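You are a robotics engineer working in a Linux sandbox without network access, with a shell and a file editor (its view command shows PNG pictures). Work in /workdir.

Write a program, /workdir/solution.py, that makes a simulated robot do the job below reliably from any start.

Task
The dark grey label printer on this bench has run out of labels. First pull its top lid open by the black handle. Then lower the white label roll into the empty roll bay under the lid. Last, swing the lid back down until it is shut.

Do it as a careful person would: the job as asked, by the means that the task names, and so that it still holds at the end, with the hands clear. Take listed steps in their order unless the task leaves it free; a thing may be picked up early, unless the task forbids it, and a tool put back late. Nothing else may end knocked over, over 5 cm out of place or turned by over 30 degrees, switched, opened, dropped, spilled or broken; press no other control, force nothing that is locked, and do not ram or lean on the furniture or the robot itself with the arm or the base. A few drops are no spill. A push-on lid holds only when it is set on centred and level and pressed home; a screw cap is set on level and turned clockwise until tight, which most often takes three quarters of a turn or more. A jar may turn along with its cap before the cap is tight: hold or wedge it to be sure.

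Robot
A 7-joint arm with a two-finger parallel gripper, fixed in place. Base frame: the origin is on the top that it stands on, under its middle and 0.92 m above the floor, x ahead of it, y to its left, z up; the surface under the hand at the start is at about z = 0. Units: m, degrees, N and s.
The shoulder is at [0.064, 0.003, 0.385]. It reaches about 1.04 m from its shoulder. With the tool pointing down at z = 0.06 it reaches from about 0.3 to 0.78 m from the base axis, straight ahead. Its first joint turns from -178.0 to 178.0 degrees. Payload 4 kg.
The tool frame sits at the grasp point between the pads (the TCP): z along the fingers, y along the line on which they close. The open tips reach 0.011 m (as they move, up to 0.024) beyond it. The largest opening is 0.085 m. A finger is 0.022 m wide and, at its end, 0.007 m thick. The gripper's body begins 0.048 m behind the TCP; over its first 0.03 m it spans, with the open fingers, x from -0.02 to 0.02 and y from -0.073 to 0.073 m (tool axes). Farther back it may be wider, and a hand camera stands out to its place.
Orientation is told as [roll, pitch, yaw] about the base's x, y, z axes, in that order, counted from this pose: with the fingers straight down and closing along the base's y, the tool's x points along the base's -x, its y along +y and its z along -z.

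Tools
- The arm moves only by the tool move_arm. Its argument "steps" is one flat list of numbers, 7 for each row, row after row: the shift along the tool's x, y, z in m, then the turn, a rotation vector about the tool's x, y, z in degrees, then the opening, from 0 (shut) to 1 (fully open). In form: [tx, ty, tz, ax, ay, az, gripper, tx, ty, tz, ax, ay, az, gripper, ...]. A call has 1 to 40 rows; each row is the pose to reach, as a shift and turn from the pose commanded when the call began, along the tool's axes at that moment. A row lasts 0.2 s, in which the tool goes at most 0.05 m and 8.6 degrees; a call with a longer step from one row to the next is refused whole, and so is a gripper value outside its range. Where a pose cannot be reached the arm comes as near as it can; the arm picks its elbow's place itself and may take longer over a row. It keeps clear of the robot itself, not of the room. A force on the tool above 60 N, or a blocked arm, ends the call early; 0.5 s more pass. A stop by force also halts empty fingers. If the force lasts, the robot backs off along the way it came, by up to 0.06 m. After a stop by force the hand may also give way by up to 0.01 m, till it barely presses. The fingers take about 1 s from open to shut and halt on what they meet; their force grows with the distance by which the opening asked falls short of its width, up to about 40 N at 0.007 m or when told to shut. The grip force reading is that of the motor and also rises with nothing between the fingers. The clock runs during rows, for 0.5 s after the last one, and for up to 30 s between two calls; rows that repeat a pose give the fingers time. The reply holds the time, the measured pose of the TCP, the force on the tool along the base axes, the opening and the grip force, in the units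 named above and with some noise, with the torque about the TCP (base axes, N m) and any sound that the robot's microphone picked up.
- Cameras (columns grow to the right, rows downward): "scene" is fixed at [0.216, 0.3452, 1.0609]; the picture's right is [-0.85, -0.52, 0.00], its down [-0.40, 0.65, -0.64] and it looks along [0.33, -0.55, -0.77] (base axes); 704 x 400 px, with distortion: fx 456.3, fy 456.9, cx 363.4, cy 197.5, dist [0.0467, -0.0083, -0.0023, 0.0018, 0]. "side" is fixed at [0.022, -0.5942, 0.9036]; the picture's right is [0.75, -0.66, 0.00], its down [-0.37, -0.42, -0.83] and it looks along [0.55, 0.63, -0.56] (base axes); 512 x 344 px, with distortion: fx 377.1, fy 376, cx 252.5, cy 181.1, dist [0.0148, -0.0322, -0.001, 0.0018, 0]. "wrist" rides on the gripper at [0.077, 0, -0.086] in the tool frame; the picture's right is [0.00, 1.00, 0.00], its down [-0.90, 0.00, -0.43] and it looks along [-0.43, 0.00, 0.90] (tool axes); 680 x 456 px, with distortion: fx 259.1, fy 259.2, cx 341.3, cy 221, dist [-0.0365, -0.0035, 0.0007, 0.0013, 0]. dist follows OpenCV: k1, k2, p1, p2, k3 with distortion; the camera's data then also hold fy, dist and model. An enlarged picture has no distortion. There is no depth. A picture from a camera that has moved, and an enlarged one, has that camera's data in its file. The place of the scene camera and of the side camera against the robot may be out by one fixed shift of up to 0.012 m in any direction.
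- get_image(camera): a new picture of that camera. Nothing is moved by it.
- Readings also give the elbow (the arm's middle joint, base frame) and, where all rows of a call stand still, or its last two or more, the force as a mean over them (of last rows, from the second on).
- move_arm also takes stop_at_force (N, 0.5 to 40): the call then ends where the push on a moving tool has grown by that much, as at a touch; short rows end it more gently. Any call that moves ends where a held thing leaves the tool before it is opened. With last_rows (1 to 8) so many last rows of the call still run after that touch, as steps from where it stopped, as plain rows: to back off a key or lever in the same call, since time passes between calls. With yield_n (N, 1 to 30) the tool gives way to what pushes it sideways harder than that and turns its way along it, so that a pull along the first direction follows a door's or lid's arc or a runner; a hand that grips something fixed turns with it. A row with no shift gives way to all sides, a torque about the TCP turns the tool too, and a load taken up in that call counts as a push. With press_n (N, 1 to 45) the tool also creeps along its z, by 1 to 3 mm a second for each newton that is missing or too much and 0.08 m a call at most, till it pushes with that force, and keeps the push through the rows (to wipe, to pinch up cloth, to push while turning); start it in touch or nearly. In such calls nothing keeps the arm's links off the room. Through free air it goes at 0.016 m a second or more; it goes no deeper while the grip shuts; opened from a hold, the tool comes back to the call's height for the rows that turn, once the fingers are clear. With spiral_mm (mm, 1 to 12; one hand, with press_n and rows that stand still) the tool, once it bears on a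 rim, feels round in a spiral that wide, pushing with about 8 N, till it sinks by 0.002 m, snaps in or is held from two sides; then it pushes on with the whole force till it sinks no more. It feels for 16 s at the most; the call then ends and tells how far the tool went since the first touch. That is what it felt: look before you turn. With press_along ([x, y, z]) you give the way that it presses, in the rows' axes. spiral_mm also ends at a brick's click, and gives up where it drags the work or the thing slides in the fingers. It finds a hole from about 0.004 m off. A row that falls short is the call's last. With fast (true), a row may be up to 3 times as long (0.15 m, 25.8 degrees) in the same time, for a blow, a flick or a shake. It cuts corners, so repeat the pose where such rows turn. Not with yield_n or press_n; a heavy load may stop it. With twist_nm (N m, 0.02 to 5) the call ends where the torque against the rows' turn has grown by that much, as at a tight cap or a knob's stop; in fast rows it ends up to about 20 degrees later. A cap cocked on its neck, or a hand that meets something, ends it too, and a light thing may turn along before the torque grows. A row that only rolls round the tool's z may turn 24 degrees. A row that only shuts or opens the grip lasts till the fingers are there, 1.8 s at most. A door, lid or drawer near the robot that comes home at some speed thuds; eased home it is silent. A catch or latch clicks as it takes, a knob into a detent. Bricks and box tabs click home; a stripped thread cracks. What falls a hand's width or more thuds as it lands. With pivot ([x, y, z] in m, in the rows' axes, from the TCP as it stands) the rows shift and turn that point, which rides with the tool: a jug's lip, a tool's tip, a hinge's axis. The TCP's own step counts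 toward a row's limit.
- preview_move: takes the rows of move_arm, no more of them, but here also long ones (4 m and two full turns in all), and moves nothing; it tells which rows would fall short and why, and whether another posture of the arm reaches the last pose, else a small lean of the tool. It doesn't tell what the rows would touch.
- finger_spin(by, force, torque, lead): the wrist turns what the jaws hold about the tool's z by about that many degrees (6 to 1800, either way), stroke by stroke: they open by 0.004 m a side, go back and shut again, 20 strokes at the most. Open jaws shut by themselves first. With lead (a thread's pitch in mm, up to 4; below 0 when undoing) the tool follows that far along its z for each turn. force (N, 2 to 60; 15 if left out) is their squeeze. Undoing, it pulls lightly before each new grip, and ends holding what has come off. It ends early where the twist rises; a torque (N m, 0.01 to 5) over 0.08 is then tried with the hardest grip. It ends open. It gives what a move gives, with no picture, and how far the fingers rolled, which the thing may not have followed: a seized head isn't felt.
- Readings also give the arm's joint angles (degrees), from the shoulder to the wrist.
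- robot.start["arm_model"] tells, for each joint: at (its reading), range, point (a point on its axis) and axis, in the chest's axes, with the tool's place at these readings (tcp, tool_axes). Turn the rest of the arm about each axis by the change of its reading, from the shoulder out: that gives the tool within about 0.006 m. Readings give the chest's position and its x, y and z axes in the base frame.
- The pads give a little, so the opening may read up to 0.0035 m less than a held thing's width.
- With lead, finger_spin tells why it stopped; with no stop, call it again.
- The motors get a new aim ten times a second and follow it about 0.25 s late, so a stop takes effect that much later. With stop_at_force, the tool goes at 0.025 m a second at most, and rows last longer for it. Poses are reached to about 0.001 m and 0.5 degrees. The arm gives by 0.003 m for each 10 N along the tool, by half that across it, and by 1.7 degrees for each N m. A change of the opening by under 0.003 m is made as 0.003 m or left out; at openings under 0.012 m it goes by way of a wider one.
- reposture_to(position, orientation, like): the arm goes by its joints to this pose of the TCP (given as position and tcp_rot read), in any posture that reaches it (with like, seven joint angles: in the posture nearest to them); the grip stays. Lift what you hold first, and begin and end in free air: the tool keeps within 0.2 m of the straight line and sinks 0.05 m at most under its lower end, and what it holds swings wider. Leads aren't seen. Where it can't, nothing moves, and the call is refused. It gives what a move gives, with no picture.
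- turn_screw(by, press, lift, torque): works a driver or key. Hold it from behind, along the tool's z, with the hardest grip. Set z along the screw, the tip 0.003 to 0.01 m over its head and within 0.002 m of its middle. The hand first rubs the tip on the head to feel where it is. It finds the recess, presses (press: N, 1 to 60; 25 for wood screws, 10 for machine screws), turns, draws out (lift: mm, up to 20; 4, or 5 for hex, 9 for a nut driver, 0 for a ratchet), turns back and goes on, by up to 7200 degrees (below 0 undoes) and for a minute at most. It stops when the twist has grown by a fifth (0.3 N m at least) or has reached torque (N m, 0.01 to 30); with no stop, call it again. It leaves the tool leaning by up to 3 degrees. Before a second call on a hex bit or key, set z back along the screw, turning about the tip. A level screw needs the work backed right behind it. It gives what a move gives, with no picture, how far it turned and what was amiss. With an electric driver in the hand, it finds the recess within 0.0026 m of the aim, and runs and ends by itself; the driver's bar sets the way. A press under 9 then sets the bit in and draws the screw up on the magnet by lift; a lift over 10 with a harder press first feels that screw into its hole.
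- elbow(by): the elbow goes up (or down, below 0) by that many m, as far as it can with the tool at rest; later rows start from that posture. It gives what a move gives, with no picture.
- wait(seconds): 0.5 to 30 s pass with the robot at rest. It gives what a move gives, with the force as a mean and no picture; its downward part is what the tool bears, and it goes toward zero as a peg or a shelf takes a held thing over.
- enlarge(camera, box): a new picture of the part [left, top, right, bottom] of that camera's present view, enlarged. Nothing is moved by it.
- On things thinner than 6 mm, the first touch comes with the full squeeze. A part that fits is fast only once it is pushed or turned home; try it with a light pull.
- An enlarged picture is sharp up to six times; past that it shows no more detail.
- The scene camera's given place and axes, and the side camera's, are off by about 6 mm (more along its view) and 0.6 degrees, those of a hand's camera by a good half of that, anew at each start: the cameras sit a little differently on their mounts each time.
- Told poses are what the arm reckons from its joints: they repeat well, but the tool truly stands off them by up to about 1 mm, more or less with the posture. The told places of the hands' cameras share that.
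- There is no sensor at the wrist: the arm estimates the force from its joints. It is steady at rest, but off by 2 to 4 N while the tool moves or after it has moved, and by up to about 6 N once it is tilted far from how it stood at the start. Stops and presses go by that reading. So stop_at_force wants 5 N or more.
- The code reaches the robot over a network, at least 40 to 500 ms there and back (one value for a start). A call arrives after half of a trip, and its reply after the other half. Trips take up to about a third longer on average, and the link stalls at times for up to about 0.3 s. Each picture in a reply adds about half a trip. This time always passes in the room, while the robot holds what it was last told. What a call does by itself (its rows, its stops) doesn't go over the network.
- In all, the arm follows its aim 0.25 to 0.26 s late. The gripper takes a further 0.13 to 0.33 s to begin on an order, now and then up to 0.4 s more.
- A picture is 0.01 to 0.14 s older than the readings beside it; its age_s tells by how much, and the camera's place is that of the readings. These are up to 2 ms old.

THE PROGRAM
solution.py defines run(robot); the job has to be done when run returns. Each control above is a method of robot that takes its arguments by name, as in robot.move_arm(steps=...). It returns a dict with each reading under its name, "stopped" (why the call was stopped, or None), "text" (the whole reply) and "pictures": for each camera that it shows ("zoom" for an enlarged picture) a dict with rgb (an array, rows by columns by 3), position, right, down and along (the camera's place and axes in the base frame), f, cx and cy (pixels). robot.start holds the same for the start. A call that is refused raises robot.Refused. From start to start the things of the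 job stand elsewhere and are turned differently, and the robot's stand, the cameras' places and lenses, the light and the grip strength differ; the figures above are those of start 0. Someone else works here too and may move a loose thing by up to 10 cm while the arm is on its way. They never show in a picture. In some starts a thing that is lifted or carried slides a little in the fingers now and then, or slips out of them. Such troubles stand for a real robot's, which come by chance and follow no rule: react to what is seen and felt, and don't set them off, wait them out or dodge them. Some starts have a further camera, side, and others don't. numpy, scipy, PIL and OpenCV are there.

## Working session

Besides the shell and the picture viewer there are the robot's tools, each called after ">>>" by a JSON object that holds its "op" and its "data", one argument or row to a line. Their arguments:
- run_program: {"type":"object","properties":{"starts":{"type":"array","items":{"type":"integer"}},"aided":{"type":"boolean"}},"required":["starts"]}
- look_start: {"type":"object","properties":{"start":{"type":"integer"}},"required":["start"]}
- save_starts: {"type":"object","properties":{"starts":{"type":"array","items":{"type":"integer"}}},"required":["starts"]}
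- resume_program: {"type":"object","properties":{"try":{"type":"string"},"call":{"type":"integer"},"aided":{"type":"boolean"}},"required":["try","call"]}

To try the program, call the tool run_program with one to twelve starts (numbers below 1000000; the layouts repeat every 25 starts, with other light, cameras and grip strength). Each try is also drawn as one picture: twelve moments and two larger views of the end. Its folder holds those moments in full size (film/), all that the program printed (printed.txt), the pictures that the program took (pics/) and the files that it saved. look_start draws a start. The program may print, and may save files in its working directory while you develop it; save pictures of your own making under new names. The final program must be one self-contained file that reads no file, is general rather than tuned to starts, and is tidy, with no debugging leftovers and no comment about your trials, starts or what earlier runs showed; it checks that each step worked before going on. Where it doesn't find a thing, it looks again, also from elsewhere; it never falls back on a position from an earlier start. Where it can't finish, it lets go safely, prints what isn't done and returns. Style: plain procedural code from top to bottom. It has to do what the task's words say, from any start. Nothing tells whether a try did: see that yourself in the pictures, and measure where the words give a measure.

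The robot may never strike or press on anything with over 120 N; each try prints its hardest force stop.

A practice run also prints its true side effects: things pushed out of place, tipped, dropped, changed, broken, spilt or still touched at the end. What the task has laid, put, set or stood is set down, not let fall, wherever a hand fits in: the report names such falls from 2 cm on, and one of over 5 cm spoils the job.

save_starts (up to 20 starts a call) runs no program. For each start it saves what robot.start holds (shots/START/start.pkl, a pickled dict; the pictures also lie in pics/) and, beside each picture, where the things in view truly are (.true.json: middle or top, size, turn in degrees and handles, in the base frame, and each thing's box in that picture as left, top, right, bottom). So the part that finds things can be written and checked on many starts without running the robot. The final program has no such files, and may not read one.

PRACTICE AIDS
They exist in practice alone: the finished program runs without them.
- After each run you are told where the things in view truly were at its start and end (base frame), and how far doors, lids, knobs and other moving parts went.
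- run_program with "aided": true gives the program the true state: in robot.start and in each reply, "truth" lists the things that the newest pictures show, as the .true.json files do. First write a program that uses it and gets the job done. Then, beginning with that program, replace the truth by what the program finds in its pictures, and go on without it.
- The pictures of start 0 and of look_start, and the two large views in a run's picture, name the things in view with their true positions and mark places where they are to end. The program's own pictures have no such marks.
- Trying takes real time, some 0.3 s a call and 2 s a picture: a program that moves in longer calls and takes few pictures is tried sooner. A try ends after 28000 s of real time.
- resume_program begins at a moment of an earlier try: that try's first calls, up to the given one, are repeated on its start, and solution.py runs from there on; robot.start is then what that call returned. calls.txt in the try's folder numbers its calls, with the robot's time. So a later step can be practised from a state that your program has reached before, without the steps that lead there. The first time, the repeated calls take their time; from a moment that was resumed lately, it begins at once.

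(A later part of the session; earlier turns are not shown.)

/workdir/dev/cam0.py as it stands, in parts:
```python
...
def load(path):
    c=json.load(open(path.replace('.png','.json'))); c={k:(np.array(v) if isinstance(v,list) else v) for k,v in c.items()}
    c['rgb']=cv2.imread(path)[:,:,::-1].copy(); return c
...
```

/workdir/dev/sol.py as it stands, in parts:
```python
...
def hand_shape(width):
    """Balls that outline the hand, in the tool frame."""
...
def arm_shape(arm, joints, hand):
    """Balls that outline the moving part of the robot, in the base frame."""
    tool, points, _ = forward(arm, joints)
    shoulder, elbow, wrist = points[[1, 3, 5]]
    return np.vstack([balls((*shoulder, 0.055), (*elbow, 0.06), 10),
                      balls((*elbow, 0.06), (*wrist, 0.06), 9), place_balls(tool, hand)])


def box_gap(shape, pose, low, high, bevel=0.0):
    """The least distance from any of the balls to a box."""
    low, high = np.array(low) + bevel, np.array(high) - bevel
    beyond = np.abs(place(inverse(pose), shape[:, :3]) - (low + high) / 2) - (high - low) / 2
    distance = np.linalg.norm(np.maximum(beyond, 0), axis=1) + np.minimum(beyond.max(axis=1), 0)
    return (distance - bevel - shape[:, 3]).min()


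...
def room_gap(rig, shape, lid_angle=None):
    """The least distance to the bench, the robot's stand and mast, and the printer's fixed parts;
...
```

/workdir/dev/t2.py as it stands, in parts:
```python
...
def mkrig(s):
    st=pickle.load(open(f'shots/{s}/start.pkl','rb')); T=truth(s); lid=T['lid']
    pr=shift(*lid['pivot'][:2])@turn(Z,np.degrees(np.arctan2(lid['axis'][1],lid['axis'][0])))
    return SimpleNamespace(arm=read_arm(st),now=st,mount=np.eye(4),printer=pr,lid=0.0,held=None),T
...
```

```bash
cd /workdir; cat dev/p2.py
```

```text
# ---------------------------------------------------------------- pictures

def read_view(rig, picture, name):
    """A picture with its camera's pose, and a mask of the pixels that the robot does not hide."""
    pose = shift(*picture["position"])
    pose[:3, :3] = Rotation.from_matrix(np.c_[picture["right"], picture["down"], picture["along"]]).as_matrix()
    lens = np.array([[picture["f"], 0, picture["cx"]], [0, picture.get("fy", picture["f"]), picture["cy"]], [0, 0, 1]])
    view = SimpleNamespace(rgb=np.asarray(picture["rgb"], np.float32), pose=pose, lens=lens, wrist=name == "wrist",
                           distortion=np.array(picture.get("dist", np.zeros(5)), float))
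    hidden = np.zeros(view.rgb.shape[:2], np.uint8)
    shape = arm_shape(rig.arm, np.array(rig.now["joint angles"]), hand_shape(rig.now["opening"]))
    depths = place(inverse(pose), shape[:, :3])[:, 2]
    for pixel, depth, radius in zip(project(view, shape[:, :3]), depths, shape[:, 3]):
        if depth > radius + 0.02 and np.abs(pixel).max() < 2000:
            size = picture["f"] * (radius + 0.005) / depth
            cv2.circle(hidden, (int(pixel[0]), int(pixel[1])), int(size) + 1, 1, -1)
    if view.wrist:
        hidden[int(0.72 * len(hidden)):] = 1
        view.pose = pose @ rig.mount
    view.free = 1 - hidden.astype(np.float32)
    return view


def project(view, points, mount=np.eye(4)):
    """The pixels at which points show; far off the picture for those outside the field of view."""
    local = place(inverse(view.pose @ mount), points)
    depth = np.maximum(local[..., 2], 1e-6)
    x, y = local[..., 0] / depth, local[..., 1] / depth
    k1, k2, p1, p2, k3 = view.distortion
    r2 = x * x + y * y
    radial = 1 + r2 * (k1 + r2 * (k2 + r2 * k3))
    u = x * radial + 2 * p1 * x * y + p2 * (r2 + 2 * x * x)
    v = y * radial + 2 * p2 * x * y + p1 * (r2 + 2 * y * y)
    pixels = np.stack([u, v], axis=-1) * view.lens.diagonal()[:2] + view.lens[:2, 2]
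    return np.where(r2[..., None] < 3.5, pixels, -9999.0)


def sample(image, pixels):
    """An image's values at a two-dimensional array of pixels; zero outside the image."""
    return cv2.remap(image, pixels.astype(np.float32), None, cv2.INTER_LINEAR)


def level_grid(middle, half, cell, height):
    steps = np.arange(-half, half + cell / 2, cell)
    x, y = np.meshgrid(middle[0] + steps, middle[1] + steps)
    return np.stack([x, y, np.full_like(x, height)], axis=-1)


def guess_printer(views, rejected):
    """Where a printer-sized block is dark in all the views. Front and back may be swapped."""
    cell, dark, seen = 0.01, 1.0, 0.0
    for view in views:
        value, level = view.rgb.max(axis=2), np.percentile(view.rgb.max(axis=2), 75)
        grey = (value < 0.65 * level) & (np.ptp(view.rgb, axis=2) < 0.08 * level + 0.22 * value)
        light = cv2.blur((~grey) * view.free, (3, 3))
        for height in (0.03, 0.14, 0.26):
            grid = level_grid((0, 0), 1.2, cell, height)
            pixels = project(view, grid)
            dark = dark * (1 - 0.6 * sample(light, pixels))
            seen = seen + sample(view.free, pixels) / 3
    solid = (dark * np.clip(seen / 2, 0, 1)).astype(np.float32)
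    distance = np.linalg.norm(grid[..., :2], axis=2)
    allowed = (distance > 0.3) & (distance < 0.95)
    for point in rejected:
        allowed &= np.linalg.norm(grid[..., :2] - point[:2], axis=2) > 0.15
    best_score, best = -1.0, None
    for heading in range(0, 180, 5):
        local = np.abs(place(turn(Z, -heading), level_grid((0, 0), 0.34, cell, 0)))
        beyond = np.maximum(local[..., 0] - PRINTER_HALF_WIDTH, local[..., 1] - PRINTER_LENGTH / 2)
        inside, around = beyond < 0, (beyond > 0) & (beyond < 0.05)
        score = cv2.filter2D(solid, -1, inside / inside.sum() - 0.7 * around / around.sum()) * allowed
        if score.max() > best_score:
            x, y, _ = grid.reshape(-1, 3)[score.argmax()]
            best_score, best = score.max(), shift(x, y) @ turn(Z, heading) @ shift(y=-PRINTER_LENGTH / 2)
    return best


def guess_rolls(view, height, middle=(0, 0), half=1.1):
    """Middles of white rings with a dark core that lie level at this height, with their scores."""
    cell = 0.004
    grid = level_grid(middle, half, cell, height)
    pixels = project(view, grid)
    white = sample(view.rgb.min(axis=2), pixels)
    free = sample(view.free, pixels)
    local = level_grid((0, 0), 0.08, cell, 0)
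    radius, sector = np.hypot(local[..., 0], local[..., 1]), np.arctan2(local[..., 1], local[..., 0]) // (np.pi / 4)

    def mean_over(image, area):
        return cv2.filter2D(image, -1, area / area.sum())

    ring = np.min([mean_over(white, (radius > 0.029) & (radius < 0.046) & (sector == s)) for s in range(-4, 4)], axis=0)
    outside = np.sort([mean_over(white, (radius > 0.064) & (radius < 0.078) & (sector == s)) for s in range(-4, 4)], axis=0)
    core = mean_over(white, radius < 0.015)
    score = (ring - np.maximum(core, 0.8 * outside[1])) / (ring + 40) * (mean_over(free, radius < 0.02) > 0.9)
    peaks = (score == cv2.dilate(score, np.ones((15, 15)))) & (score > 0.2)
    return list(zip(score[peaks], grid[peaks]))


def bevelled_box(low, high, profile):
    """Corners of a box whose edges follow a profile of (sideways, upright) insets."""
    low, high, corners = np.array(low), np.array(high), []
    for signs, (side, up) in product(product((1, -1), repeat=3), profile):
        for inset in ((side, profile[0][0], up), (profile[0][0], side, up)):
            corners.append((low + high) / 2 + np.array(signs) * ((high - low) / 2 - inset))
    return np.array(corners)


def circle(radius, z, count=48):
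    angles = np.linspace(0, 2 * np.pi, count, endpoint=False)
    return np.c_[radius * np.cos(angles), radius * np.sin(angles), np.full(count, z)]


FRONT_ROUNDING = 0.012
LID_CORNERS = bevelled_box((-PRINTER_HALF_WIDTH, 0, -LID_THICKNESS), (PRINTER_HALF_WIDTH, LID_LENGTH, 0),
                           [(LID_BEVEL, 0), (0, LID_BEVEL)])
PRINTER_CORNERS = np.vstack([
    LID_CORNERS + (0, 0, PRINTER_TOP),
    bevelled_box((-PRINTER_HALF_WIDTH, LID_LENGTH, 0), (PRINTER_HALF_WIDTH, PRINTER_LENGTH, PRINTER_TOP),
                 [FRONT_ROUNDING * (1 - np.array([np.sin(a), np.cos(a)])) for a in np.linspace(0, np.pi / 2, 5)]),
    [(-PRINTER_HALF_WIDTH, 0, 0), (PRINTER_HALF_WIDTH, 0, 0)]])

# A model is a list of convex bodies, each with the sign of the step in brightness out of its outline.
PRINTER_MODEL = SimpleNamespace(bodies=[(PRINTER_CORNERS, 1)], channel=np.max, spacing=0.008, lowest=0.06)
LID_MODEL = SimpleNamespace(bodies=[(LID_CORNERS, 1)], channel=np.max, spacing=0.005, lowest=-1)
ROLL_MODEL = SimpleNamespace(bodies=[(np.vstack([circle(ROLL_RADIUS, 0), circle(ROLL_RADIUS, -ROLL_HEIGHT)]), -1),
                                     (circle(CORE_RADIUS, 0), 1)], channel=np.min, spacing=0.003, lowest=-1)


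def match_outline(view, model, pose, mount, search):
    """Look across a model's outline for its edges, up to search pixels to either side.

    Gives the outline's points in view, the directions across it, the edges' pixels and their contrast.
    """
    points, alongs = [], []
    for corners, sign in model.bodies:
        local = place(inverse(view.pose @ mount) @ pose, corners)
        flat = local[:, :2] / np.maximum(local[:, 2:], 0.01)
        ring = corners[cv2.convexHull(flat.astype(np.float32), returnPoints=False).ravel()]
        for a, b in zip(ring, np.roll(ring, -1, axis=0)):
            count = int(np.linalg.norm(b - a) / model.spacing + 0.5)
            points += [a + (b - a) * (i + 0.5) / count for i in range(count)]
            alongs += [sign * (b - a) * 0.01] * count
    points = np.array(points)
    pixels = project(view, place(pose, points), mount)
    across = (project(view, place(pose, points + alongs), mount) - pixels) @ [[0, -1], [1, 0]]
    across /= np.linalg.norm(across, axis=1, keepdims=True) + 1e-9
    offsets = np.arange(-search - 1.5, search + 1.6, 0.5)
    lines = pixels[:, None] + offsets[:, None] * across[:, None]
    profile = sample(cv2.GaussianBlur(model.channel(view.rgb, axis=2), (0, 0), 0.7), lines)
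    rise = profile[:, 4:] - profile[:, :-4]
    peak = rise[:, 1:-1].argmax(axis=1) + 1
    before, contrast, after = (rise[np.arange(len(rise)), peak + i] for i in (-1, 0, 1))
    found = offsets[2:][peak] + np.clip(0.25 * (before - after) / np.minimum(before - 2 * contrast + after, -1e-3), -1, 1)
    shown = (sample(view.free, lines).min(axis=1) > 0.99) & (points[:, 2] > model.lowest)
    return points[shown], across[shown], (pixels + found[:, None] * across)[shown], contrast[shown]


def fit_model(views, model, pose, spread, mount_spread=(0,) * 6, searches=(16, 8, 4, 2)):
    """Fit a model's pose, and a correction to the wrist camera's mount, to the edges in some views.

    The spreads say how far off each of the six numbers of the two poses may be (0: not at all).
    Gives both, and the share of the outline in view that lies on an edge.
    """
    spread, state = np.r_[spread, mount_spread], np.zeros(12)

    def unpack(state):
        return pose @ from_step((state * spread)[:6]), from_step((state * spread)[6:])

    def misses(state, matches):
        body, mount = unpack(state)
        return np.concatenate([((project(view, place(body, points), mount) - edges) * across).sum(axis=1)
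                               .clip(-50, 50) * (contrast > 8)
                               for view, (points, across, edges, contrast) in zip(views, matches)])

    for search in searches:
        matches = [match_outline(view, model, *unpack(state), search) for view in views]
        state = least_squares(lambda s: np.r_[misses(s, matches), 0.5 * s], state,
                              loss="cauchy", f_scale=search / 4, max_nfev=25).x
    matches = [match_outline(view, model, *unpack(state), 3) for view in views]
    good = (np.abs(misses(state, matches)) < 1.2) & (np.concatenate([m[3] for m in matches]) > 8)
    return *unpack(state), good.sum() / max(len(good), 40)


def handle_contrast(views, printer):
    """How much darker than the lid it is where the shut lid's handle and front gap should be."""
    ratios = []
    for view, (y, z, half) in product(views, [(HANDLE[1], PRINTER_TOP + HANDLE[2], 0.035),
                                              (LID_LENGTH + 0.002, PRINTER_TOP - 0.008, 0.11)]):
        strip = np.array([[(x, y + dy, z) for x in np.linspace(-half, half, 20)] for dy in (-0.004, 0, 0.004, -0.013)])
        pixels = project(view, place(printer, strip))
        if sample(view.free, pixels).min() > 0.99:
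            values = sample(view.rgb.max(axis=2), pixels).mean(axis=1)
            ratios.append(1 - values[:3].min() / values[3])
    return np.mean(ratios) if ratios else 0.0
```

```bash
cd /workdir; cat dev/p3.py
```

```text
# ---------------------------------------------------------------- planning

def allowed(rig, joints, hand, margin, lid_angle):
    """Whether a posture lies within the joints' ranges and keeps clear of the known room."""
    return (joints is not None and np.all(joints > rig.arm.low) and np.all(joints < rig.arm.high)
            and room_gap(rig, arm_shape(rig.arm, joints, hand), lid_angle) > margin)


def postures(rig, pose, hand, margin, lid_angle):
    """Allowed postures for a tool pose, the most upright elbow first."""
    wrist = place(pose, (0, 0, -0.31)) - rig.arm.points[1]
    if np.linalg.norm(wrist) > 0.74:
        return
    for elbow in (0, 25, -25, 50, -50):
        joints = np.array([np.degrees(np.arctan2(wrist[1], wrist[0])), 25, elbow, 70, 0, 60, 0])
        seen_from_tool = inverse(forward(rig.arm, joints)[0]) @ pose
        joints[6] = -np.degrees(np.arctan2(seen_from_tool[1, 0], seen_from_tool[0, 0]))
        joints = solve_joints(rig.arm, pose, joints, hold_elbow=True)
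        if joints is not None and allowed(rig, (joints + 180) % 360 - 180, hand, margin, lid_angle):
            yield (joints + 180) % 360 - 180


def can_follow(rig, joints, way, margin):
    """Whether the arm's links can follow a list of (lid angle, tool pose) from this posture."""
    for lid_angle, pose in way:
        joints = solve_joints(rig.arm, pose, joints)
        if not allowed(rig, joints, np.array([(0, 0, -0.25, 0.05)]), margin, lid_angle):
            return False
    return True


def find_route(rig, start, goal, hand):
    """Postures to pass on the way to the goal so that the arm keeps clear, or None."""
    ends = [arm_shape(rig.arm, joints, hand) for joints in (start, goal)]
    end_gaps = [room_gap(rig, shape, rig.lid) for shape in ends]
    checked = {}

    def clear(a, b):
        if (key := (tuple(a), tuple(b))) not in checked:
            checked[key] = all(keeps_off(arm_shape(rig.arm, joints, hand))
                               for joints in np.linspace(a, b, int(np.abs(b - a).max() / 2) + 2))
        return checked[key]

    def keeps_off(shape):
        near_ends = [gap - 0.003 + 0.12 * np.linalg.norm(shape[-1] - end[-1]) for gap, end in zip(end_gaps, ends)]
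        return room_gap(rig, shape, rig.lid) > min(0.04, *near_ends)

    raised = [np.array([near[0] + swing, shoulder, 0, elbow, 0, 180 - shoulder - elbow, near[6]])
              for near in (start, goal) for swing in (0, 25, -25)
              for shoulder, elbow in ((-5, 85), (5, 62), (15, 75), (25, 45))]
    raised += [near + (0, -lift, 0, 0, 0, 0, 0) for near in (start, goal) for lift in (6, 15)]
    routes = [[goal]] + [[a, goal] for a in raised] + [[a, b, goal] for a, b in product(raised, repeat=2)]
    routes.sort(key=lambda route: np.linalg.norm(np.diff([start] + route, axis=0), axis=1).sum() + 20 * len(route))
    return next((route for route in routes if all(clear(a, b) for a, b in zip([start] + route, route))), None)


# ---------------------------------------------------------------- moving

def take_reading(rig, reply, aim):
    """Note a reply and the pose now commanded. Tells whether the call ran to its end."""
    rig.now = reply
    done = not reply["stopped"] and not any(key.startswith("out of reach") for key in reply)
    rig.aim = aim if done else tool_pose(reply)
    return done


def move(rig, poses, width=None, speed=0.15, **options):
    """Move the tool along straight lines through the poses. Tells whether it got to the last."""
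    rig.width = rig.width if width is None else width
    path = [rig.aim]
    for pose in poses:
        path += between(path[-1], pose, 0.2 * speed, 6)
    for first in range(1, len(path), 40):
        part = path[first:first + 40]
        rows = [np.r_[as_step(inverse(rig.aim) @ pose), rig.width / FULL_OPENING] for pose in part]
        if not take_reading(rig, rig.robot.move_arm(steps=np.ravel(rows).tolist(), **options), part[-1]):
            return False
    return True


def set_jaws(rig, width):
    """Open or shut the jaws where they are. Gives the opening reached."""
    move(rig, [rig.aim], width)
    return rig.now["opening"]


def grips(rig, width, within):
    return abs(rig.now["opening"] - width) < within and rig.now["finger_force"] > 10


def carried_shape(rig):
    """The hand, with the roll if it holds it."""
    hand = hand_shape(rig.now["opening"])
    if rig.held is None:
        return hand
    rims = [np.c_[circle(ROLL_RADIUS, z, 16), np.zeros(16)] for z in np.linspace(0, -ROLL_HEIGHT, 7)]
    return np.vstack([place_balls(rig.held, np.vstack(rims)), hand])


def travel(rig, pose, goal):
    """Go by the joints to a pose in the given posture, round what is in the way. Tells whether it got there."""
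    joints = np.array(rig.now["joint angles"])
    route = find_route(rig, joints, goal, carried_shape(rig))
    if route is None:
        return False
    for target in route:
        count = int(np.abs((target - joints) / (45, 35, 45, 45, 60, 60, 120)).max()) + 1
        for joints in np.linspace(joints, target, count + 1)[1:]:
            aim = pose if np.allclose(joints, goal) else forward(rig.arm, joints)[0]
            angles = Rotation.from_matrix((aim @ DOWN)[:3, :3]).as_euler("xyz", degrees=True)
            try:
                reply = rig.robot.reposture_to(position=aim[:3, 3].tolist(), orientation=angles.tolist(),
                                               like=joints.tolist())
            except rig.robot.Refused:
                return False
            if not take_reading(rig, reply, aim):
                return False
    return True


def look(rig, camera="wrist"):
    if camera == "wrist":
        rig.now = rig.robot.wait(seconds=0.5)
    return read_view(rig, rig.robot.get_image(camera=camera)["pictures"][camera], camera)


def look_at(rig, target, distance, headings):
    """A view of the target from about this far above it, with the hand turned to one of the headings."""
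    outward = target[:2] - rig.arm.points[0, :2]
    sideways = np.array([outward[1], -outward[0], 0]) / np.linalg.norm(outward)
    sight = np.array([-0.14, 0, 0.99])
    for lean, farther, heading in product((0, 12, 24, 40), (0, 0.08, 0.16), headings):
        spot = (0.077, 0, -0.086) + (distance + farther) * sight
        pose = shift(*target) @ turn(sideways, lean) @ turn(Z, heading) @ DOWN @ shift(*-spot)
        joints = next(postures(rig, pose, hand_shape(FULL_OPENING), 0.03, rig.lid), None)
        if joints is not None and travel(rig, pose, joints):
            return look(rig)
    return None


def heading_of(pose):
    return np.degrees(np.arctan2(pose[1, 0], pose[0, 0]))


def present_headings(rig):
    """All headings of the hand, those nearest to the present one first."""
    return heading_of(rig.aim @ DOWN) + np.array([0, 45, -45, 90, -90, 135, -135, 180])


def look_around(rig):
    """Views from the fixed cameras, and then from the wrist, high over one part of the bench after another."""
    for camera in rig.fixed_cameras:
        yield look(rig, camera)
    yield look(rig)
    for bearing in (0, -45, -90, -135, 45, 90):
        joints = np.array([bearing, 0, 0, 55, 0, 105, 0.0])
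        if travel(rig, forward(rig.arm, joints)[0], joints):
            yield look(rig)
            for camera in rig.fixed_cameras:
                yield look(rig, camera)
```

```bash
cd /workdir; cat dev/p4.py; cat dev/mk.sh dev/dbg.py
```

```text
# ---------------------------------------------------------------- the printer

def find_printer(rig):
    """Measure where the printer stands, and with it how the wrist camera truly sits on the hand."""
    views = [read_view(rig, picture, name) for name, picture in rig.robot.start["pictures"].items()]
    more_views, rejected = look_around(rig), []
    for _ in range(4):
        rig.printer = guess = guess_printer(views, rejected)
        middle = place(guess, (0, PRINTER_LENGTH / 2, PRINTER_TOP))
        close = [look_at(rig, middle, distance, heading_of(guess) + side + np.array([0, 20, -20]))
                 for side, distance in ((0, 0.4), (90, 0.3), (180, 0.36), (270, 0.26))]
        close = [view for view in close if view is not None]
        if len(close) >= 3:
            ends = [guess, guess @ shift(y=PRINTER_LENGTH) @ turn(Z, 180)]
            fits = [fit_model(close, PRINTER_MODEL, end, (0.02, 0.02, 0.001, 0, 0, 5), (0.004,) * 3 + (0.4,) * 3,
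                              (30, 16, 8, 4, 2)) for end in ends]
            contrasts = [handle_contrast(close, printer) for printer, _, _ in fits]
            printer, mount, share = fits[np.argmax(contrasts)]
            if share > 0.7 and max(contrasts) - min(contrasts) > 0.1:
                rig.printer, rig.mount = printer, mount
                return
        again = guess_printer(views + close, rejected)
        if np.linalg.norm(place(again, (0, PRINTER_LENGTH / 2, PRINTER_TOP)) - middle) < 0.02:
            rejected.append(middle)
        views += close + list(islice(more_views, 6))
    raise Stuck("the printer was not found")


def measure_lid(rig, view, expected):
    """The lid's angle in a view, sought from the expected one outward; None if its outline isn't there."""
    for angle in sorted(np.r_[expected, 20:101:8], key=lambda a: abs(a - expected)):
        lid, _, share = fit_model([view], LID_MODEL, lid_pose(rig.printer, angle), (0, 0, 0, 5, 0, 0))
        if share > 0.5:
            return as_step(inverse(rig.printer) @ lid)[3]
    return None


# ---------------------------------------------------------------- the lid
#
# The jaws take the handle's bar and pull the lid up as far as the arm can hold on. Where that is short
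# of upright, one finger is hooked in behind the bar and takes it the rest of the way.
# A hold is a function that gives the tool's pose for a lid angle.

WIDE_OPEN, OPEN_ENOUGH = 92, 86
BAR_OPENING, BAR_BEYOND_TCP, SHUT_LEAN = 0.021, 0.012, -30


def bar_hold(printer, top, lean, tilt, side):
    """The jaws shut on the bar, tilted along it. The hand rolls round the bar toward the lid's front
    edge as the lid rises, till it has the given lean at the top."""
    return lambda angle: (lid_pose(printer, angle) @ shift(*HANDLE)
                          @ turn(X, np.interp(angle, (0, top), (SHUT_LEAN, lean))) @ turn(Y, tilt)
                          @ turn(Z, side) @ DOWN @ shift(z=-BAR_BEYOND_TCP))


def finger_hold(printer, lean, tilt, side, closing):
    """The open jaws astride the lid's front edge: the far finger's back on the bar,
    or, for closing, its pad on the lid."""
    spot, off, depth = ((0, LID_LENGTH - LID_BEVEL, 0), 0, 0.012) if closing else (HANDLE, 0.0185, 0.005)
    return lambda angle: (lid_pose(printer, angle) @ shift(*spot) @ turn(X, lean - angle) @ turn(Y, tilt)
                          @ shift(0, off + FULL_OPENING / 2, -depth)
                          @ turn(Z, side) @ DOWN @ shift(z=-finger_tip(FULL_OPENING)))


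def way_out(rig, pose, tip_over):
    """Poses from a hold on the lid to clear of it. Tipping the hand over on the way saves reach."""
    away = pose @ shift(z=-0.06)
    tips = place(away, (0, 0, 0.02))
    return [pose, pose @ shift(z=-0.02), shift(*tips) @ turn(rig.printer[:3, 0], -tip_over) @ shift(*-tips) @ away]


def arc(hold, start, end, step):
    return [hold(angle) for angle in np.linspace(start, end, int(abs(end - start) / step) + 2)]


def plan_stroke(rig, hold, start, end, width):
    """How to swing the lid from start to end in this hold, or None if the arm can't."""
    hand = hand_shape(width)
    for tip_over in (0, 15):
        way_in = way_out(rig, hold(start), tip_over * (start > 30))[::-1]
        leaving = way_out(rig, hold(end), tip_over * (end > 30))
        ends = [(start, pose) for pose in way_in] + [(end, pose) for pose in leaving]
        if any(np.linalg.norm(place(pose, (0, 0, -0.31)) - rig.arm.points[1]) > 0.735 for _, pose in ends):
            continue
        if width == BAR_OPENING and any(lid_gap(place_balls(pose, hand), lid_pose(rig.printer, angle)) < 0.0005
                                        or room_gap(rig, place_balls(pose, hand)) < 0.004 for angle, pose in ends):
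            continue
        way = ends[:3] + [(angle, hold(angle)) for angle in np.linspace(start, end, 9)] + ends[3:]
        for joints in postures(rig, way_in[0], hand, 0.008, start):
            if can_follow(rig, joints, way, 0.02):
                return SimpleNamespace(hold=hold, width=width, joints=joints, end=end, tip_over=tip_over)
    return None


def plan_bar_stroke(rig, opening):
    """The stroke with the jaws on the bar that opens the lid widest, or shuts it from widest open."""
    for top, tilt, lean, side in product(range(WIDE_OPEN, 50, -2), (0, 15, -15, 30, -30), range(-55, -85, -5), (0, 180)):
        start, end = (rig.lid, top) if opening else (min(top, rig.lid), 0)
        stroke = plan_stroke(rig, bar_hold(rig.printer, max(start, end), lean, tilt, side), start, end, BAR_OPENING)
        if stroke is not None:
            stroke.start = start
            return stroke
    raise Stuck("the handle's way is out of reach")


def plan_finger_stroke(rig, ends, closing):
    """The stroke with one finger to the first of these angles that is in reach, or None."""
    sides = sorted((0, 180), key=lambda side: (rig.printer @ turn(Z, side))[:3, 0] @ rig.aim[:3, 0])
    for end, side, tilt in product(ends, sides, (0, 15, -15)):
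        for lean in max(end, rig.lid) - np.arange(90, 121 if closing else 111, 5):
            stroke = plan_stroke(rig, finger_hold(rig.printer, lean, tilt, side, closing), rig.lid, end, FULL_OPENING)
            if stroke is not None:
                return stroke
    return None


def lid_way_out(rig, stroke, angle):
    return way_out(rig, stroke.hold(angle), stroke.tip_over * (angle > 30))


def reach_lid(rig, stroke, play):
    """Go to the beginning of a stroke, off by so many degrees. Tells whether the fingers are in place."""
    set_jaws(rig, stroke.width)
    if not travel(rig, lid_way_out(rig, stroke, rig.lid)[-1], stroke.joints):
        return False
    if rig.lid > 30:
        rig.lid = measure_lid(rig, look(rig), rig.lid) or rig.lid
    way = lid_way_out(rig, stroke, rig.lid + play)
    if move(rig, way[-1:]) and move(rig, way[1::-1], stop_at_force=12):
        return True
    move(rig, way[-1:], speed=0.05)
    return False


def leave_lid(rig, stroke, play):
    """Let go of the lid, draw the hand clear, and look how far open the lid stays."""
    set_jaws(rig, stroke.width)
    move(rig, lid_way_out(rig, stroke, rig.lid + play), speed=0.05)
    if rig.lid > 30:
        rig.lid = measure_lid(rig, look(rig), rig.lid) or rig.lid


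def swing_lid(rig, stroke, end, speed):
    """Follow the lid's arc, and note the angle that the hand got to."""
    angles = np.linspace(rig.lid, end, int(abs(end - rig.lid) / 0.25) + 2)
    move(rig, arc(stroke.hold, rig.lid, end, 40 * speed), speed=speed)
    rig.lid = min(angles, key=lambda angle: np.linalg.norm(stroke.hold(angle)[:3, 3] - rig.now["position"]))


def swing_by_bar(rig, stroke):
    if not reach_lid(rig, stroke, 0):
        return
    set_jaws(rig, 0)
    if grips(rig, BAR_THICKNESS, 0.004):
        swing_lid(rig, stroke, max(stroke.end, 5), 0.06)
        if stroke.end == 0 and rig.lid < 7:
            swing_lid(rig, stroke, -0.6, 0.015)
            rig.lid = max(rig.lid, 0.0)
    leave_lid(rig, stroke, 0)


def swing_by_finger(rig, stroke):
    way = np.sign(stroke.end - rig.lid)
    if reach_lid(rig, stroke, -1.2 * way):
        swing_lid(rig, stroke, stroke.end, 0.04)
        leave_lid(rig, stroke, -0.4 * way)


def open_lid(rig):
    for _ in range(5):
        stroke = plan_bar_stroke(rig, True)
        if stroke.end > rig.lid + 6:
            swing_by_bar(rig, stroke)
        elif (stroke := plan_finger_stroke(rig, np.arange(WIDE_OPEN, rig.lid + 3, -2), False)) is not None:
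            swing_by_finger(rig, stroke)
        else:
            break
        if rig.lid >= OPEN_ENOUGH:
            return
    if rig.lid < 70:
        raise Stuck("the lid did not come open")


def lid_is_shut(rig):
    """Whether the handle and the lid's front gap show where they do on a shut lid."""
    view = look_at(rig, place(rig.printer, (0, 0.2, PRINTER_TOP)), 0.3, present_headings(rig))
    return view is not None and handle_contrast([view], rig.printer) > 0.15


def shut_lid(rig):
    for _ in range(6):
        stroke = plan_bar_stroke(rig, False)
        if stroke.start == rig.lid:
            swing_by_bar(rig, stroke)
        elif (stroke := plan_finger_stroke(rig, [stroke.start - 6], True)) is not None:
            swing_by_finger(rig, stroke)
        if rig.lid < 1 and lid_is_shut(rig):
            return
    raise Stuck("the lid did not shut")


# ---------------------------------------------------------------- the roll

GRIP_DEPTH, ROLL_OPENING = 0.01, 0.056


def roll_grip(finger, tilt=0.0):
    """The tool's pose in the roll's frame: one finger in the core, the other outside toward +y."""
    return shift(0, WALL_MIDDLE, -GRIP_DEPTH) @ turn(X, -tilt) @ turn(Z, finger) @ DOWN


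def spot_roll(rig, view, near=(0, 0), within=1.1):
    """The top of the standing roll that shows best in a view, roughly; or None."""
    found = [(score, top) for score, top in guess_rolls(view, ROLL_HEIGHT, near, within) if score > 0.55]
    return max(found, key=lambda pair: pair[0])[1] if found else None


def measure_roll(rig, view, near):
    """The pose of the standing roll near a place, or None."""
    top = spot_roll(rig, view, near, 0.25)
    roll, _, share = fit_model([view], ROLL_MODEL, shift(*(near if top is None else top)), (0.01, 0.01, 0.002, 0, 0, 0))
    return roll if share > 0.6 else None


def find_roll(rig):
    for view in look_around(rig):
        top = spot_roll(rig, view)
        close = None if top is None else look_at(rig, top, 0.25, present_headings(rig))
        roll = None if close is None else measure_roll(rig, close, top)
        if roll is not None:
            return roll
    raise Stuck("the roll was not found")


def over_bay(rig, height):
    """The roll's pose in line with the bay, with its foot at this height."""
    return rig.printer @ shift(0, BAY_MIDDLE, height + ROLL_HEIGHT)


def bay_posture(rig, grip):
    """A posture over the bay from which the roll can be lowered in this grip, or None."""
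    way = [over_bay(rig, height) @ grip for height in np.linspace(PRINTER_TOP + 0.035, BAY_FLOOR, 5)]
    return next((joints for joints in postures(rig, way[0], hand_shape(ROLL_WALL), 0.008, rig.lid)
                 if can_follow(rig, joints, [(rig.lid, pose) for pose in way], 0.008)), None)


def plan_pick(rig, roll):
    """The turned roll frame, the finger for the core, the tilt and the posture with which to take the roll."""
    hand = hand_shape(ROLL_OPENING)
    fingers = [finger for finger in (0, 180) if bay_posture(rig, roll_grip(finger)) is not None]
    for tilt in (0, 6, 12, 18, 25):
        options = []
        for heading, finger in product(range(0, 360, 15), fingers):
            turned = roll @ turn(Z, heading)
            way = [turned @ shift(z=rise) @ roll_grip(finger, tilt) for rise in (0.055, 0.025, 0)]
            gap = min(room_gap(rig, place_balls(pose, hand), rig.lid) for pose in way)
            joints = next(postures(rig, way[0], hand, 0.008, rig.lid), None) if gap > 0.006 else None
            if joints is not None and can_follow(rig, joints, [(rig.lid, pose) for pose in way], 0.008):
                cost = abs(joints[2]) + 0.1 * abs(joints[6]) - 2000 * min(gap, 0.04)
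                options.append((cost, turned, finger, tilt, joints))
        if options:
            return min(options, key=lambda option: option[0])[1:]
    raise Stuck("the roll is out of reach")


def holds_roll(rig):
    return grips(rig, ROLL_WALL, 0.008)


def measure_held(rig):
    """Look how the roll sits in the hand. Tells whether it is still there."""
    view = look(rig)
    tool = tool_pose(rig.now)
    roll, _, share = fit_model([view], ROLL_MODEL, tool @ rig.held, (0.005, 0.005, 0.008, 6, 6, 0))
    if not holds_roll(rig):
        rig.held = None
    elif share > 0.5:
        rig.held = inverse(tool) @ roll
    return rig.held is not None


def pick_roll(rig):
    """Find the roll, take it by its wall and lift it a little. Tells whether it is held."""
    set_jaws(rig, ROLL_OPENING)
    roll = find_roll(rig)
    for _ in range(4):
        turned, finger, tilt, joints = plan_pick(rig, roll)
        grip = roll_grip(finger, tilt)
        if not travel(rig, turned @ shift(z=0.055) @ grip, joints):
            return False
        roll = measure_roll(rig, look(rig), roll[:3, 3])
        if roll is None:
            return False
        if np.linalg.norm(roll[:3, 3] - turned[:3, 3]) < 0.008:
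            break
    else:
        return False
    turned[:3, 3] = roll[:3, 3]
    above = turned @ shift(z=0.055) @ grip
    if move(rig, [turned @ shift(z=0.04) @ grip]) and move(rig, [turned @ grip], stop_at_force=8):
        set_jaws(rig, 0)
    if not holds_roll(rig):
        set_jaws(rig, ROLL_OPENING)
        move(rig, [above], speed=0.06)
        return False
    rig.held, rig.home = inverse(roll_grip(finger)), turned
    move(rig, [above], speed=0.06)
    return measure_held(rig)


def lower_roll(rig):
    """Carry the roll over the bay, stand it on the bay's floor and let go. Tells whether that worked."""
    grip = inverse(rig.held)
    joints = bay_posture(rig, grip)
    if joints is None or not travel(rig, over_bay(rig, PRINTER_TOP + 0.035) @ grip, joints) or not measure_held(rig):
        return False
    grip = inverse(rig.held)
    move(rig, [over_bay(rig, PRINTER_TOP + 0.02) @ grip, over_bay(rig, BAY_RIM + 0.015) @ grip], speed=0.05)
    move(rig, [over_bay(rig, BAY_FLOOR - 0.008) @ grip], stop_at_force=10)
    foot = place(tool_pose(rig.now) @ rig.held, (0, 0, -ROLL_HEIGHT))[2]
    if not holds_roll(rig) or foot > BAY_FLOOR + 0.008:
        move(rig, [over_bay(rig, PRINTER_TOP + 0.035) @ grip], speed=0.06)
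        return False
    set_jaws(rig, ROLL_OPENING - 0.003)
    rig.held = None
    move(rig, [shift(z=0.05) @ rig.aim], speed=0.05)
    move(rig, [over_bay(rig, PRINTER_TOP) @ grip])
    return True


def roll_is_in_bay(rig):
    roll, _, share = fit_model([look(rig)], ROLL_MODEL, over_bay(rig, BAY_FLOOR), (0.005, 0.01, 0.01, 0, 0, 0))
    return share > 0.5 and np.linalg.norm(roll[:3, 3] - over_bay(rig, BAY_FLOOR)[:3, 3]) < 0.02


def load_roll(rig):
    for _ in range(6):
        if (rig.held is not None or pick_roll(rig)) and lower_roll(rig) and roll_is_in_bay(rig):
            return
    raise Stuck("the roll did not get into the bay")


# ---------------------------------------------------------------- the job

def run(robot):
    start = robot.start
    rig = SimpleNamespace(robot=robot, now=start, aim=tool_pose(start), width=FULL_OPENING, arm=read_arm(start),
                          fixed_cameras=[name for name in start["pictures"] if name != "wrist"],
                          mount=np.eye(4), printer=None, lid=0.0, held=None, home=None)
    steps = [("find the printer", find_printer), ("open the lid", open_lid),
             ("put the roll in the bay", load_roll), ("shut the lid", shut_lid)]
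    for index, (_, step) in enumerate(steps):
        try:
            step(rig)
        except (Stuck, robot.Refused) as reason:
            print(f"Stopped: {reason}. Not done: {', '.join(name for name, _ in steps[index:])}.")
            return
    print("Done: the roll stands in the bay and the lid is shut.")
#!/bin/bash
cd /workdir
cat dev/p1.py dev/p2.py dev/p3.py dev/p4.py > dev/sol.py
cp dev/sol.py solution.py
if [ "$1" != final ]; then
echo "TRACE='find_printer fit_model handle_contrast measure_lid plan_bar_stroke plan_finger_stroke plan_pick spot_roll measure_held roll_is_in_bay lid_is_shut find_route reach_lid $EXTRA'.split()" >> solution.py
cat dev/dbg.py >> solution.py
fi


# ======== development tracing (not part of the final program)
import time as _time, functools as _ft
np.set_printoptions(precision=4, suppress=True, linewidth=200)
def _fmt(v):
    if isinstance(v, np.ndarray) and v.shape == (4, 4): return 'pose' + str(as_step(v).round(4))
    if isinstance(v, np.ndarray): return str(v.round(3)) if v.size < 13 else 'arr'
    if isinstance(v, SimpleNamespace): return 'view' if hasattr(v, 'rgb') else str({k: _fmt(x) for k, x in vars(v).items()})
    if isinstance(v, (tuple, list)): return '(' + ', '.join(_fmt(x) for x in v) + ')'
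    if isinstance(v, (float, np.floating)): return f'{v:.3f}'
    return str(v)
def _trace(name):
    fn = globals()[name]
    @_ft.wraps(fn)
    def w(*a, **k):
        t = _time.process_time(); out = fn(*a, **k); t = _time.process_time() - t
        print(f'# {name} -> {_fmt(out)}' + (f' [{t:.1f}s]' if t > 1 else ''))
        if name == 'find_printer': print('#   printer', _fmt(a[0].printer), 'mount', _fmt(a[0].mount))
        if name == 'measure_held' and a[0].held is not None: print('#   held', _fmt(a[0].held @ DOWN))
        return out
    globals()[name] = w
for _n in TRACE: _trace(_n)
class _Robot:
    def __init__(s, r): s.r = r; s.start = r.start; s.Refused = r.Refused; s.n = 0; s.last = {}
    def __getattr__(s, name):
        def call(**k):
            s.n += 1
            try: r = getattr(s.r, name)(**k)
            except s.Refused as e: print(s.n, name, 'REFUSED', e); raise
            msg = f'{s.n} {name[:6]}'
            if 'position' in r and name != 'wait':
                msg += f" t{r['t']} p{r['position']} r{r['tcp_rot']} F{r['force']} op{r['opening']}/{r['finger_force']} q{[round(v) for v in r['joint angles']]}"
            ex = {a: b for a, b in r.items() if a not in ('t','position','tcp_rot','force','torque','opening','finger_force','joint angles','stopped','text','pictures','elbow','chest position','chest axes','truth','mean force') and 'joints allow' not in a and 'stopped' not in a}
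            if r.get('stopped'): msg += ' STOP ' + r['stopped'][:110]
            if ex: msg += ' ' + str(ex)
            for t in r.get('truth') or []:
                key = t['name'].split()[-1]
                val = t['now'] if key == 'lid' else (t['centre'], t['tilt']) if key == 'roll' else None
                if val is not None and s.last.get(key) != val: s.last[key] = val; msg += f' TRUE {key} {val}'
            if name != 'wait' or 'TRUE' in msg: print(msg)
            return r
        return call
_run = run
def run(robot):
    for t in robot.start.get('truth') or []: print('TRUE', {k: v for k, v in t.items() if k in ('name', 'pivot', 'axis', 'centre')})
    _run(_Robot(robot))
    print('\n'.join(['.'*200]*0))
```

>>> {"op": "run_program", "data": {
  "starts": [0],
  "aided": true
}}

```text
start 0: the program ran to its end; ended at 10 s after 4 calls; force stops 0; side effects: none; picture: runs/008_start0/film.png
truly, at the start (base frame, m): invoice label printer lid middle [0.65, -0.08, 0.261], turned to -0.0 degrees (shut 0.0, open 100.0); label roll middle [0.423, -0.077, 0.052], turned 135.0 degrees
truly, at the end (base frame, m): invoice label printer lid middle [0.65, -0.08, 0.261], turned to -0.0 degrees (shut 0.0, open 100.0); label roll middle [0.423, -0.077, 0.052], turned 135.0 degrees
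truly, parts that move: invoice label printer lid turns from 0 (shut) to 100 (open) degrees: -0 at the start, -0 to -0 on the way, -0 at the end
 -> None
# find_route -> None
# find_route -> None
# find_route -> None
# find_route -> None
# find_route -> None
# find_route -> None
# find_route -> None
# find_route -> None
# find_route -> None
# find_route -> None
# find_route -> None
# find_route -> None
# find_route -> None
# find_route -> None
# find_route -> None
# find_route -> None
# find_route -> None
# find_route -> None
# find_route -> None
# find_route -> None
# find_route -> None
# find_route -> None
# find_route -> None
# find_route -> None
# find_route -> None
# find_route -> None
# find_route -> None
# find_route -> None
# find_route -> None
# find_route -> None
# find_route -> None
# find_route -> None
# find_route -> None
# find_route -> None
# find_route -> None
# find_route -> None
# find_route -> None
# find_route -> None
# find_route -> None
# find_route -> None
# find_route -> None
# find_route -> None
# find_route -> None
# find_route -> None
# find_route -> None
# find_route -> None
# find_route -> None
# find_route -> None
# find_route -> None
# find_route -> None
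# find_route -> None
# find_route -> None
# find_route -> None
# find_route -> None
# find_route -> None
# find_route -> None
# find_route -> None
# find_route -> None
# find_route -> None
# find_route -> None
# find_route -> None
# find_route -> None
# find_route -> None
# find_route -> None
# find_route -> None
# find_route -> None
# find_route -> None
# find_route -> None
# find_route -> None
# find_route -> None
# find_route -> None
# find_route -> None
# find_route -> None
# find_route -> None
# find_route -> None
# find_route -> None
# find_route -> None
# find_route -> None
# find_route -> None
# find_route -> None
# find_route -> None
# find_route -> None
# find_route -> None
# find_route -> None
# find_route -> None
# find_route -> None
# find_route -> None
# find_route -> None
# find_route -> None
# find_route -> None
# find_route -> None
# find_route -> None
# find_route -> None
# find_route -> None
# find_route -> None
# find_route -> None
# find_route -> None
# find_route -> None
# find_route -> None
# find_route -> None
# find_route -> None
# find_route -> None
# find_route -> None
# find_route -> None
# find_route -> None
# find_route -> None
# find_route -> None
# find_route -> None
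# find_route -> None
# find_route -> None
# find_route -> None
# find_route -> None
# find_route -> None
Stopped: the printer was not found. Not done: find the printer, open the lid, put the roll in the bay, shut the lid.
```

```bash
cd /workdir; head -c 1500 runs/008_start0/printed.txt; cat dev/t2.py; python3 - <<'E'
import pickle
for s in range(13):
    st=pickle.load(open(f'shots/{s}/start.pkl','rb'))
    print(s, st['joint angles'], st['position'], st['tcp_rot'], list(st['pictures']))
print(st['arm_model'])
E
```

```text
TRUE {'name': 'invoice label printer lid', 'centre': [0.65, -0.08, 0.261], 'axis': [1.0, 0.0, 0.0], 'pivot': [0.65, -0.22, 0.27]}
TRUE {'name': 'label roll', 'centre': [0.423, -0.077, 0.052]}
# find_route -> None
# find_route -> None
# find_route -> None
# find_route -> None
# find_route -> None
# find_route -> None
# find_route -> None
# find_route -> None
# find_route -> None
# find_route -> None
# find_route -> None
# find_route -> None
# find_route -> None
# find_route -> None
# find_route -> None
# find_route -> None
# find_route -> None
# find_route -> None
# find_route -> None
# find_route -> None
# find_route -> None
# find_route -> None
# find_route -> None
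# find_route -> None
# find_route -> None
# find_route -> None
# find_route -> None
# find_route -> None
# find_route -> None
# find_route -> None
# find_route -> None
# find_route -> None
# find_route -> None
# find_route -> None
# find_route -> None
# find_route -> None
# find_route -> None
# find_route -> None
# find_route -> None
# find_route -> None
# find_route -> None
# find_route -> None
# find_route -> None
# find_route -> None
# find_route -> None
# find_route -> None
# find_route -> None
# find_route -> None
# find_route -> None
# find_route -> None
# find_route -> None
# find_route -> None
# find_route -> None
# find_route -> None
# find_route -> None
# find_route -> None
# find_route -> None
# find_route -> None
# find_route -> None
# find_route -> None
# find_route -> None
# find_route -> None
# findimport sys,pickle,json,time; sys.path.insert(0,'dev')
from sol import *
np.set_printoptions(precision=0,suppress=True)
def truth(s):
    out={}
    for c in ('wrist','scene','side'):
        try:
            for t in json.load(open(f'shots/{s}/pics/000_{c}.true.json'))['things']: out[t['name'].split()[-1]]=t
        except FileNotFoundError: pass
    return out
def mkrig(s):
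    st=pickle.load(open(f'shots/{s}/start.pkl','rb')); T=truth(s); lid=T['lid']
    pr=shift(*lid['pivot'][:2])@turn(Z,np.degrees(np.arctan2(lid['axis'][1],lid['axis'][0])))
    return SimpleNamespace(arm=read_arm(st),now=st,mount=np.eye(4),printer=pr,lid=0.0,held=None),T
if __name__=='__main__':
  for s in map(int,sys.argv[1:]):
    rig,T=mkrig(s); t=time.time()
    D=lambda k: {**{n:(round(float(c.cell_contents))) for n,c in zip(k.hold.__code__.co_freevars,k.hold.__closure__) if n in('lean','tilt','side')},'end':float(k.end),'tip':k.tip_over,'q':k.joints}
    sw=plan_bar_stroke(rig,True); print(s,D(sw)); rig.lid=sw.end; rig.aim=sw.hold(sw.end)
    if rig.lid<86:
        sw=plan_finger_stroke(rig,np.arange(92,rig.lid+3,-2),False); print('    push',D(sw)); rig.lid=sw.end
    r=plan_pick(rig,shift(*T['roll']['centre'][:2],0.104)); print('    pick',round(heading_of(r[0])),r[1:],bay_posture(rig,roll_grip(r[1])))
    sw=plan_bar_stroke(rig,False)
    if sw.start!=rig.lid:
        sw=plan_finger_stroke(rig,[sw.start-6],True); print('    pull',D(sw)); rig.lid=sw.end; sw=plan_bar_stroke(rig,False)
    print('    shut',sw.start,D(sw),f'{time.time()-t:.1f}s')
0 [127.1, -15.2, 89.4, 61.7, 17.1, 117.6, 150.3] [0.3696, 0.0671, 0.6295] [0.0, 0.2, 0.0] ['scene', 'wrist', 'side']
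1 [69.4, 8.7, 6.6, 55.2, -1.1, 116.2, 116.6] [0.2079, 0.3137, 0.63] [0.0, 0.0, 0.0] ['scene', 'wrist', 'side']
2 [-3.3, 6.8, -33.0, 58.5, 4.1, 115.6, 152.2] [0.3532, 0.1292, 0.6302] [0.0, -0.1, 0.0] ['scene', 'wrist', 'side']
3 [23.7, 5.8, -8.8, 58.6, 1.1, 115.8, 148.1] [0.3366, 0.1669, 0.6306] [-0.1, 0.0, 0.1] ['scene', 'wrist', 'side']
4 [128.2, -15.1, 89.1, 61.6, 17.1, 117.5, 148.9] [0.3683, 0.0749, 0.6302] [0.0, -0.1, 0.0] ['scene', 'wrist', 'side']
5 [0.9, 6.4, -28.8, 58.7, 3.5, 115.5, 152.0] [0.3515, 0.1336, 0.6303] [0.0, -0.2, 0.0] ['scene', 'wrist', 'side']
6 [30.2, 5.0, 53.4, 61.1, -4.5, 115.8, -158.8] [0.3669, -0.0819, 0.6305] [0.0, 0.0, 0.1] ['scene', 'wrist', 'side']
7 [7.3, 6.1, -21.8, 58.7, 2.5, 115.6, 152.1] [0.3503, 0.1379, 0.63] [0.0, 0.0, 0.0] ['scene', 'wrist', 'side']
8 [50.6, 5.7, 65.3, 61.7, -5.7, 115.8, -168.0] [0.3755, -0.022, 0.6298] [0.0, 0.0, -0.1] ['scene', 'wrist', 'side']
9 [69.8, 8.8, 6.2, 55.0, -1.1, 116.2, 116.0] [0.2045, 0.3158, 0.63] [0.0, 0.0, 0.1] ['scene', 'wrist', 'side']
10 [67.8, 8.7, 4.2, 54.9, -0.7, 116.3, 116.1] [0.2076, 0.3139, 0.6307] [0.1, -0.1, 0.1] ['scene', 'wrist', 'side']
11 [121.7, -15.2, 88.7, 61.7, 17.2, 117.5, 155.1] [0.3741, 0.0408, 0.6302] [0.0, -0.1, 0.0] ['scene', 'wrist', 'side']
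12 [122.7, -15.4, 88.5, 61.6, 17.4, 117.4, 154.1] [0.3744, 0.0455, 0.6304] [0.2, -0.2, 0.1] ['scene', 'wrist', 'side']
{'at': [122.67, -15.4, 88.49, 61.63, 17.36, 117.43, 154.08], 'range': [[-175.0, 175.0], [-126.0, 126.0], [-175.0, 175.0], [2.0, 145.0], [-175.0, 175.0], [-117.0, 117.0], [-175.0, 175.0]], 'point': [[0.06, 0.0, -0.1283], [0.0645, 0.0029, 0.0], [0.1, -0.0407, 0.2029], [0.1267, -0.0826, 0.4074], [0.2893, 0.0032, 0.5058], [0.3736, 0.0444, 0.555], [0.374, 0.045, 0.3876]], 'axis': [[0.0, 0.0, 1.0], [-0.8418, -0.5398, 0.0], [-0.1433, 0.2235, -0.9641], [-0.5425, 0.797, 0.2655], [-0.7965, -0.3874, -0.4642], [-0.438, 0.899, 0.0013], [-0.003, -0.0029, 1.0]], 'slides': [False, False, False, False, False, False, False], 'tcp': [0.3744, 0.0454, 0.2455], 'tool_axes': [[-1.0, -0.0011, -0.003], [-0.0011, 1.0, 0.0029], [0.003, 0.0029, -1.0]]}
```

```bash
cd /workdir; cat > dev/t4.py <<'E'
import sys; sys.path.insert(0,'dev')
from t2 import *
import sol
np.set_printoptions(precision=3,suppress=True)
for s in range(13):
    rig,T=mkrig(s)
    j=np.array(rig.now['joint angles']); hand=hand_shape(0.085)
    sh=arm_shape(rig.arm,j,hand)
    base=np.eye(4)
    print(s, room_gap(rig,sh,0), box_gap(sh, base, (-0.11, -0.13, 0), (0.12, 0.23, 0.11)),box_gap(sh, base, (0.01, -0.05, 0), (0.11, 0.05, 0.29)),box_gap(sh, base, (-0.085, 0.145, 0), (-0.035, 0.195, 1.0), 0.02))
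E
python3 dev/t4.py
```

```text
0 0.039799999999999995 0.2198 0.039799999999999995 0.1259531981712437
1 0.04000000000000003 0.22000000000000003 0.04000000000000003 0.09455526902442693
2 0.039700000000000006 0.2197 0.039700000000000006 0.13029420047876783
3 0.039700000000000006 0.2197 0.039700000000000006 0.13122130889710285
4 0.04000000000000003 0.22000000000000003 0.04000000000000003 0.1258682007342083
5 0.039700000000000006 0.2197 0.039700000000000006 0.13082599447105803
6 0.039700000000000006 0.2197 0.039700000000000006 0.1314402239553214
7 0.03990000000000004 0.21990000000000004 0.03990000000000004 0.13089557303034086
8 0.039799999999999995 0.2198 0.039799999999999995 0.12279163089925527
9 0.039700000000000006 0.2197 0.039700000000000006 0.09358997769084357
10 0.03990000000000004 0.21990000000000004 0.03990000000000004 0.09617467371922422
11 0.039799999999999995 0.2198 0.039799999999999995 0.12637178297840282
12 0.039799999999999995 0.2198 0.039799999999999995 0.12652359937867086
```

```bash
cd /workdir; sed -i 's/(0.11, 0.05, 0.29))/(0.11, 0.05, 0.27))/' dev/p1.py; dev/mk.sh
```

```text
(no output)
```

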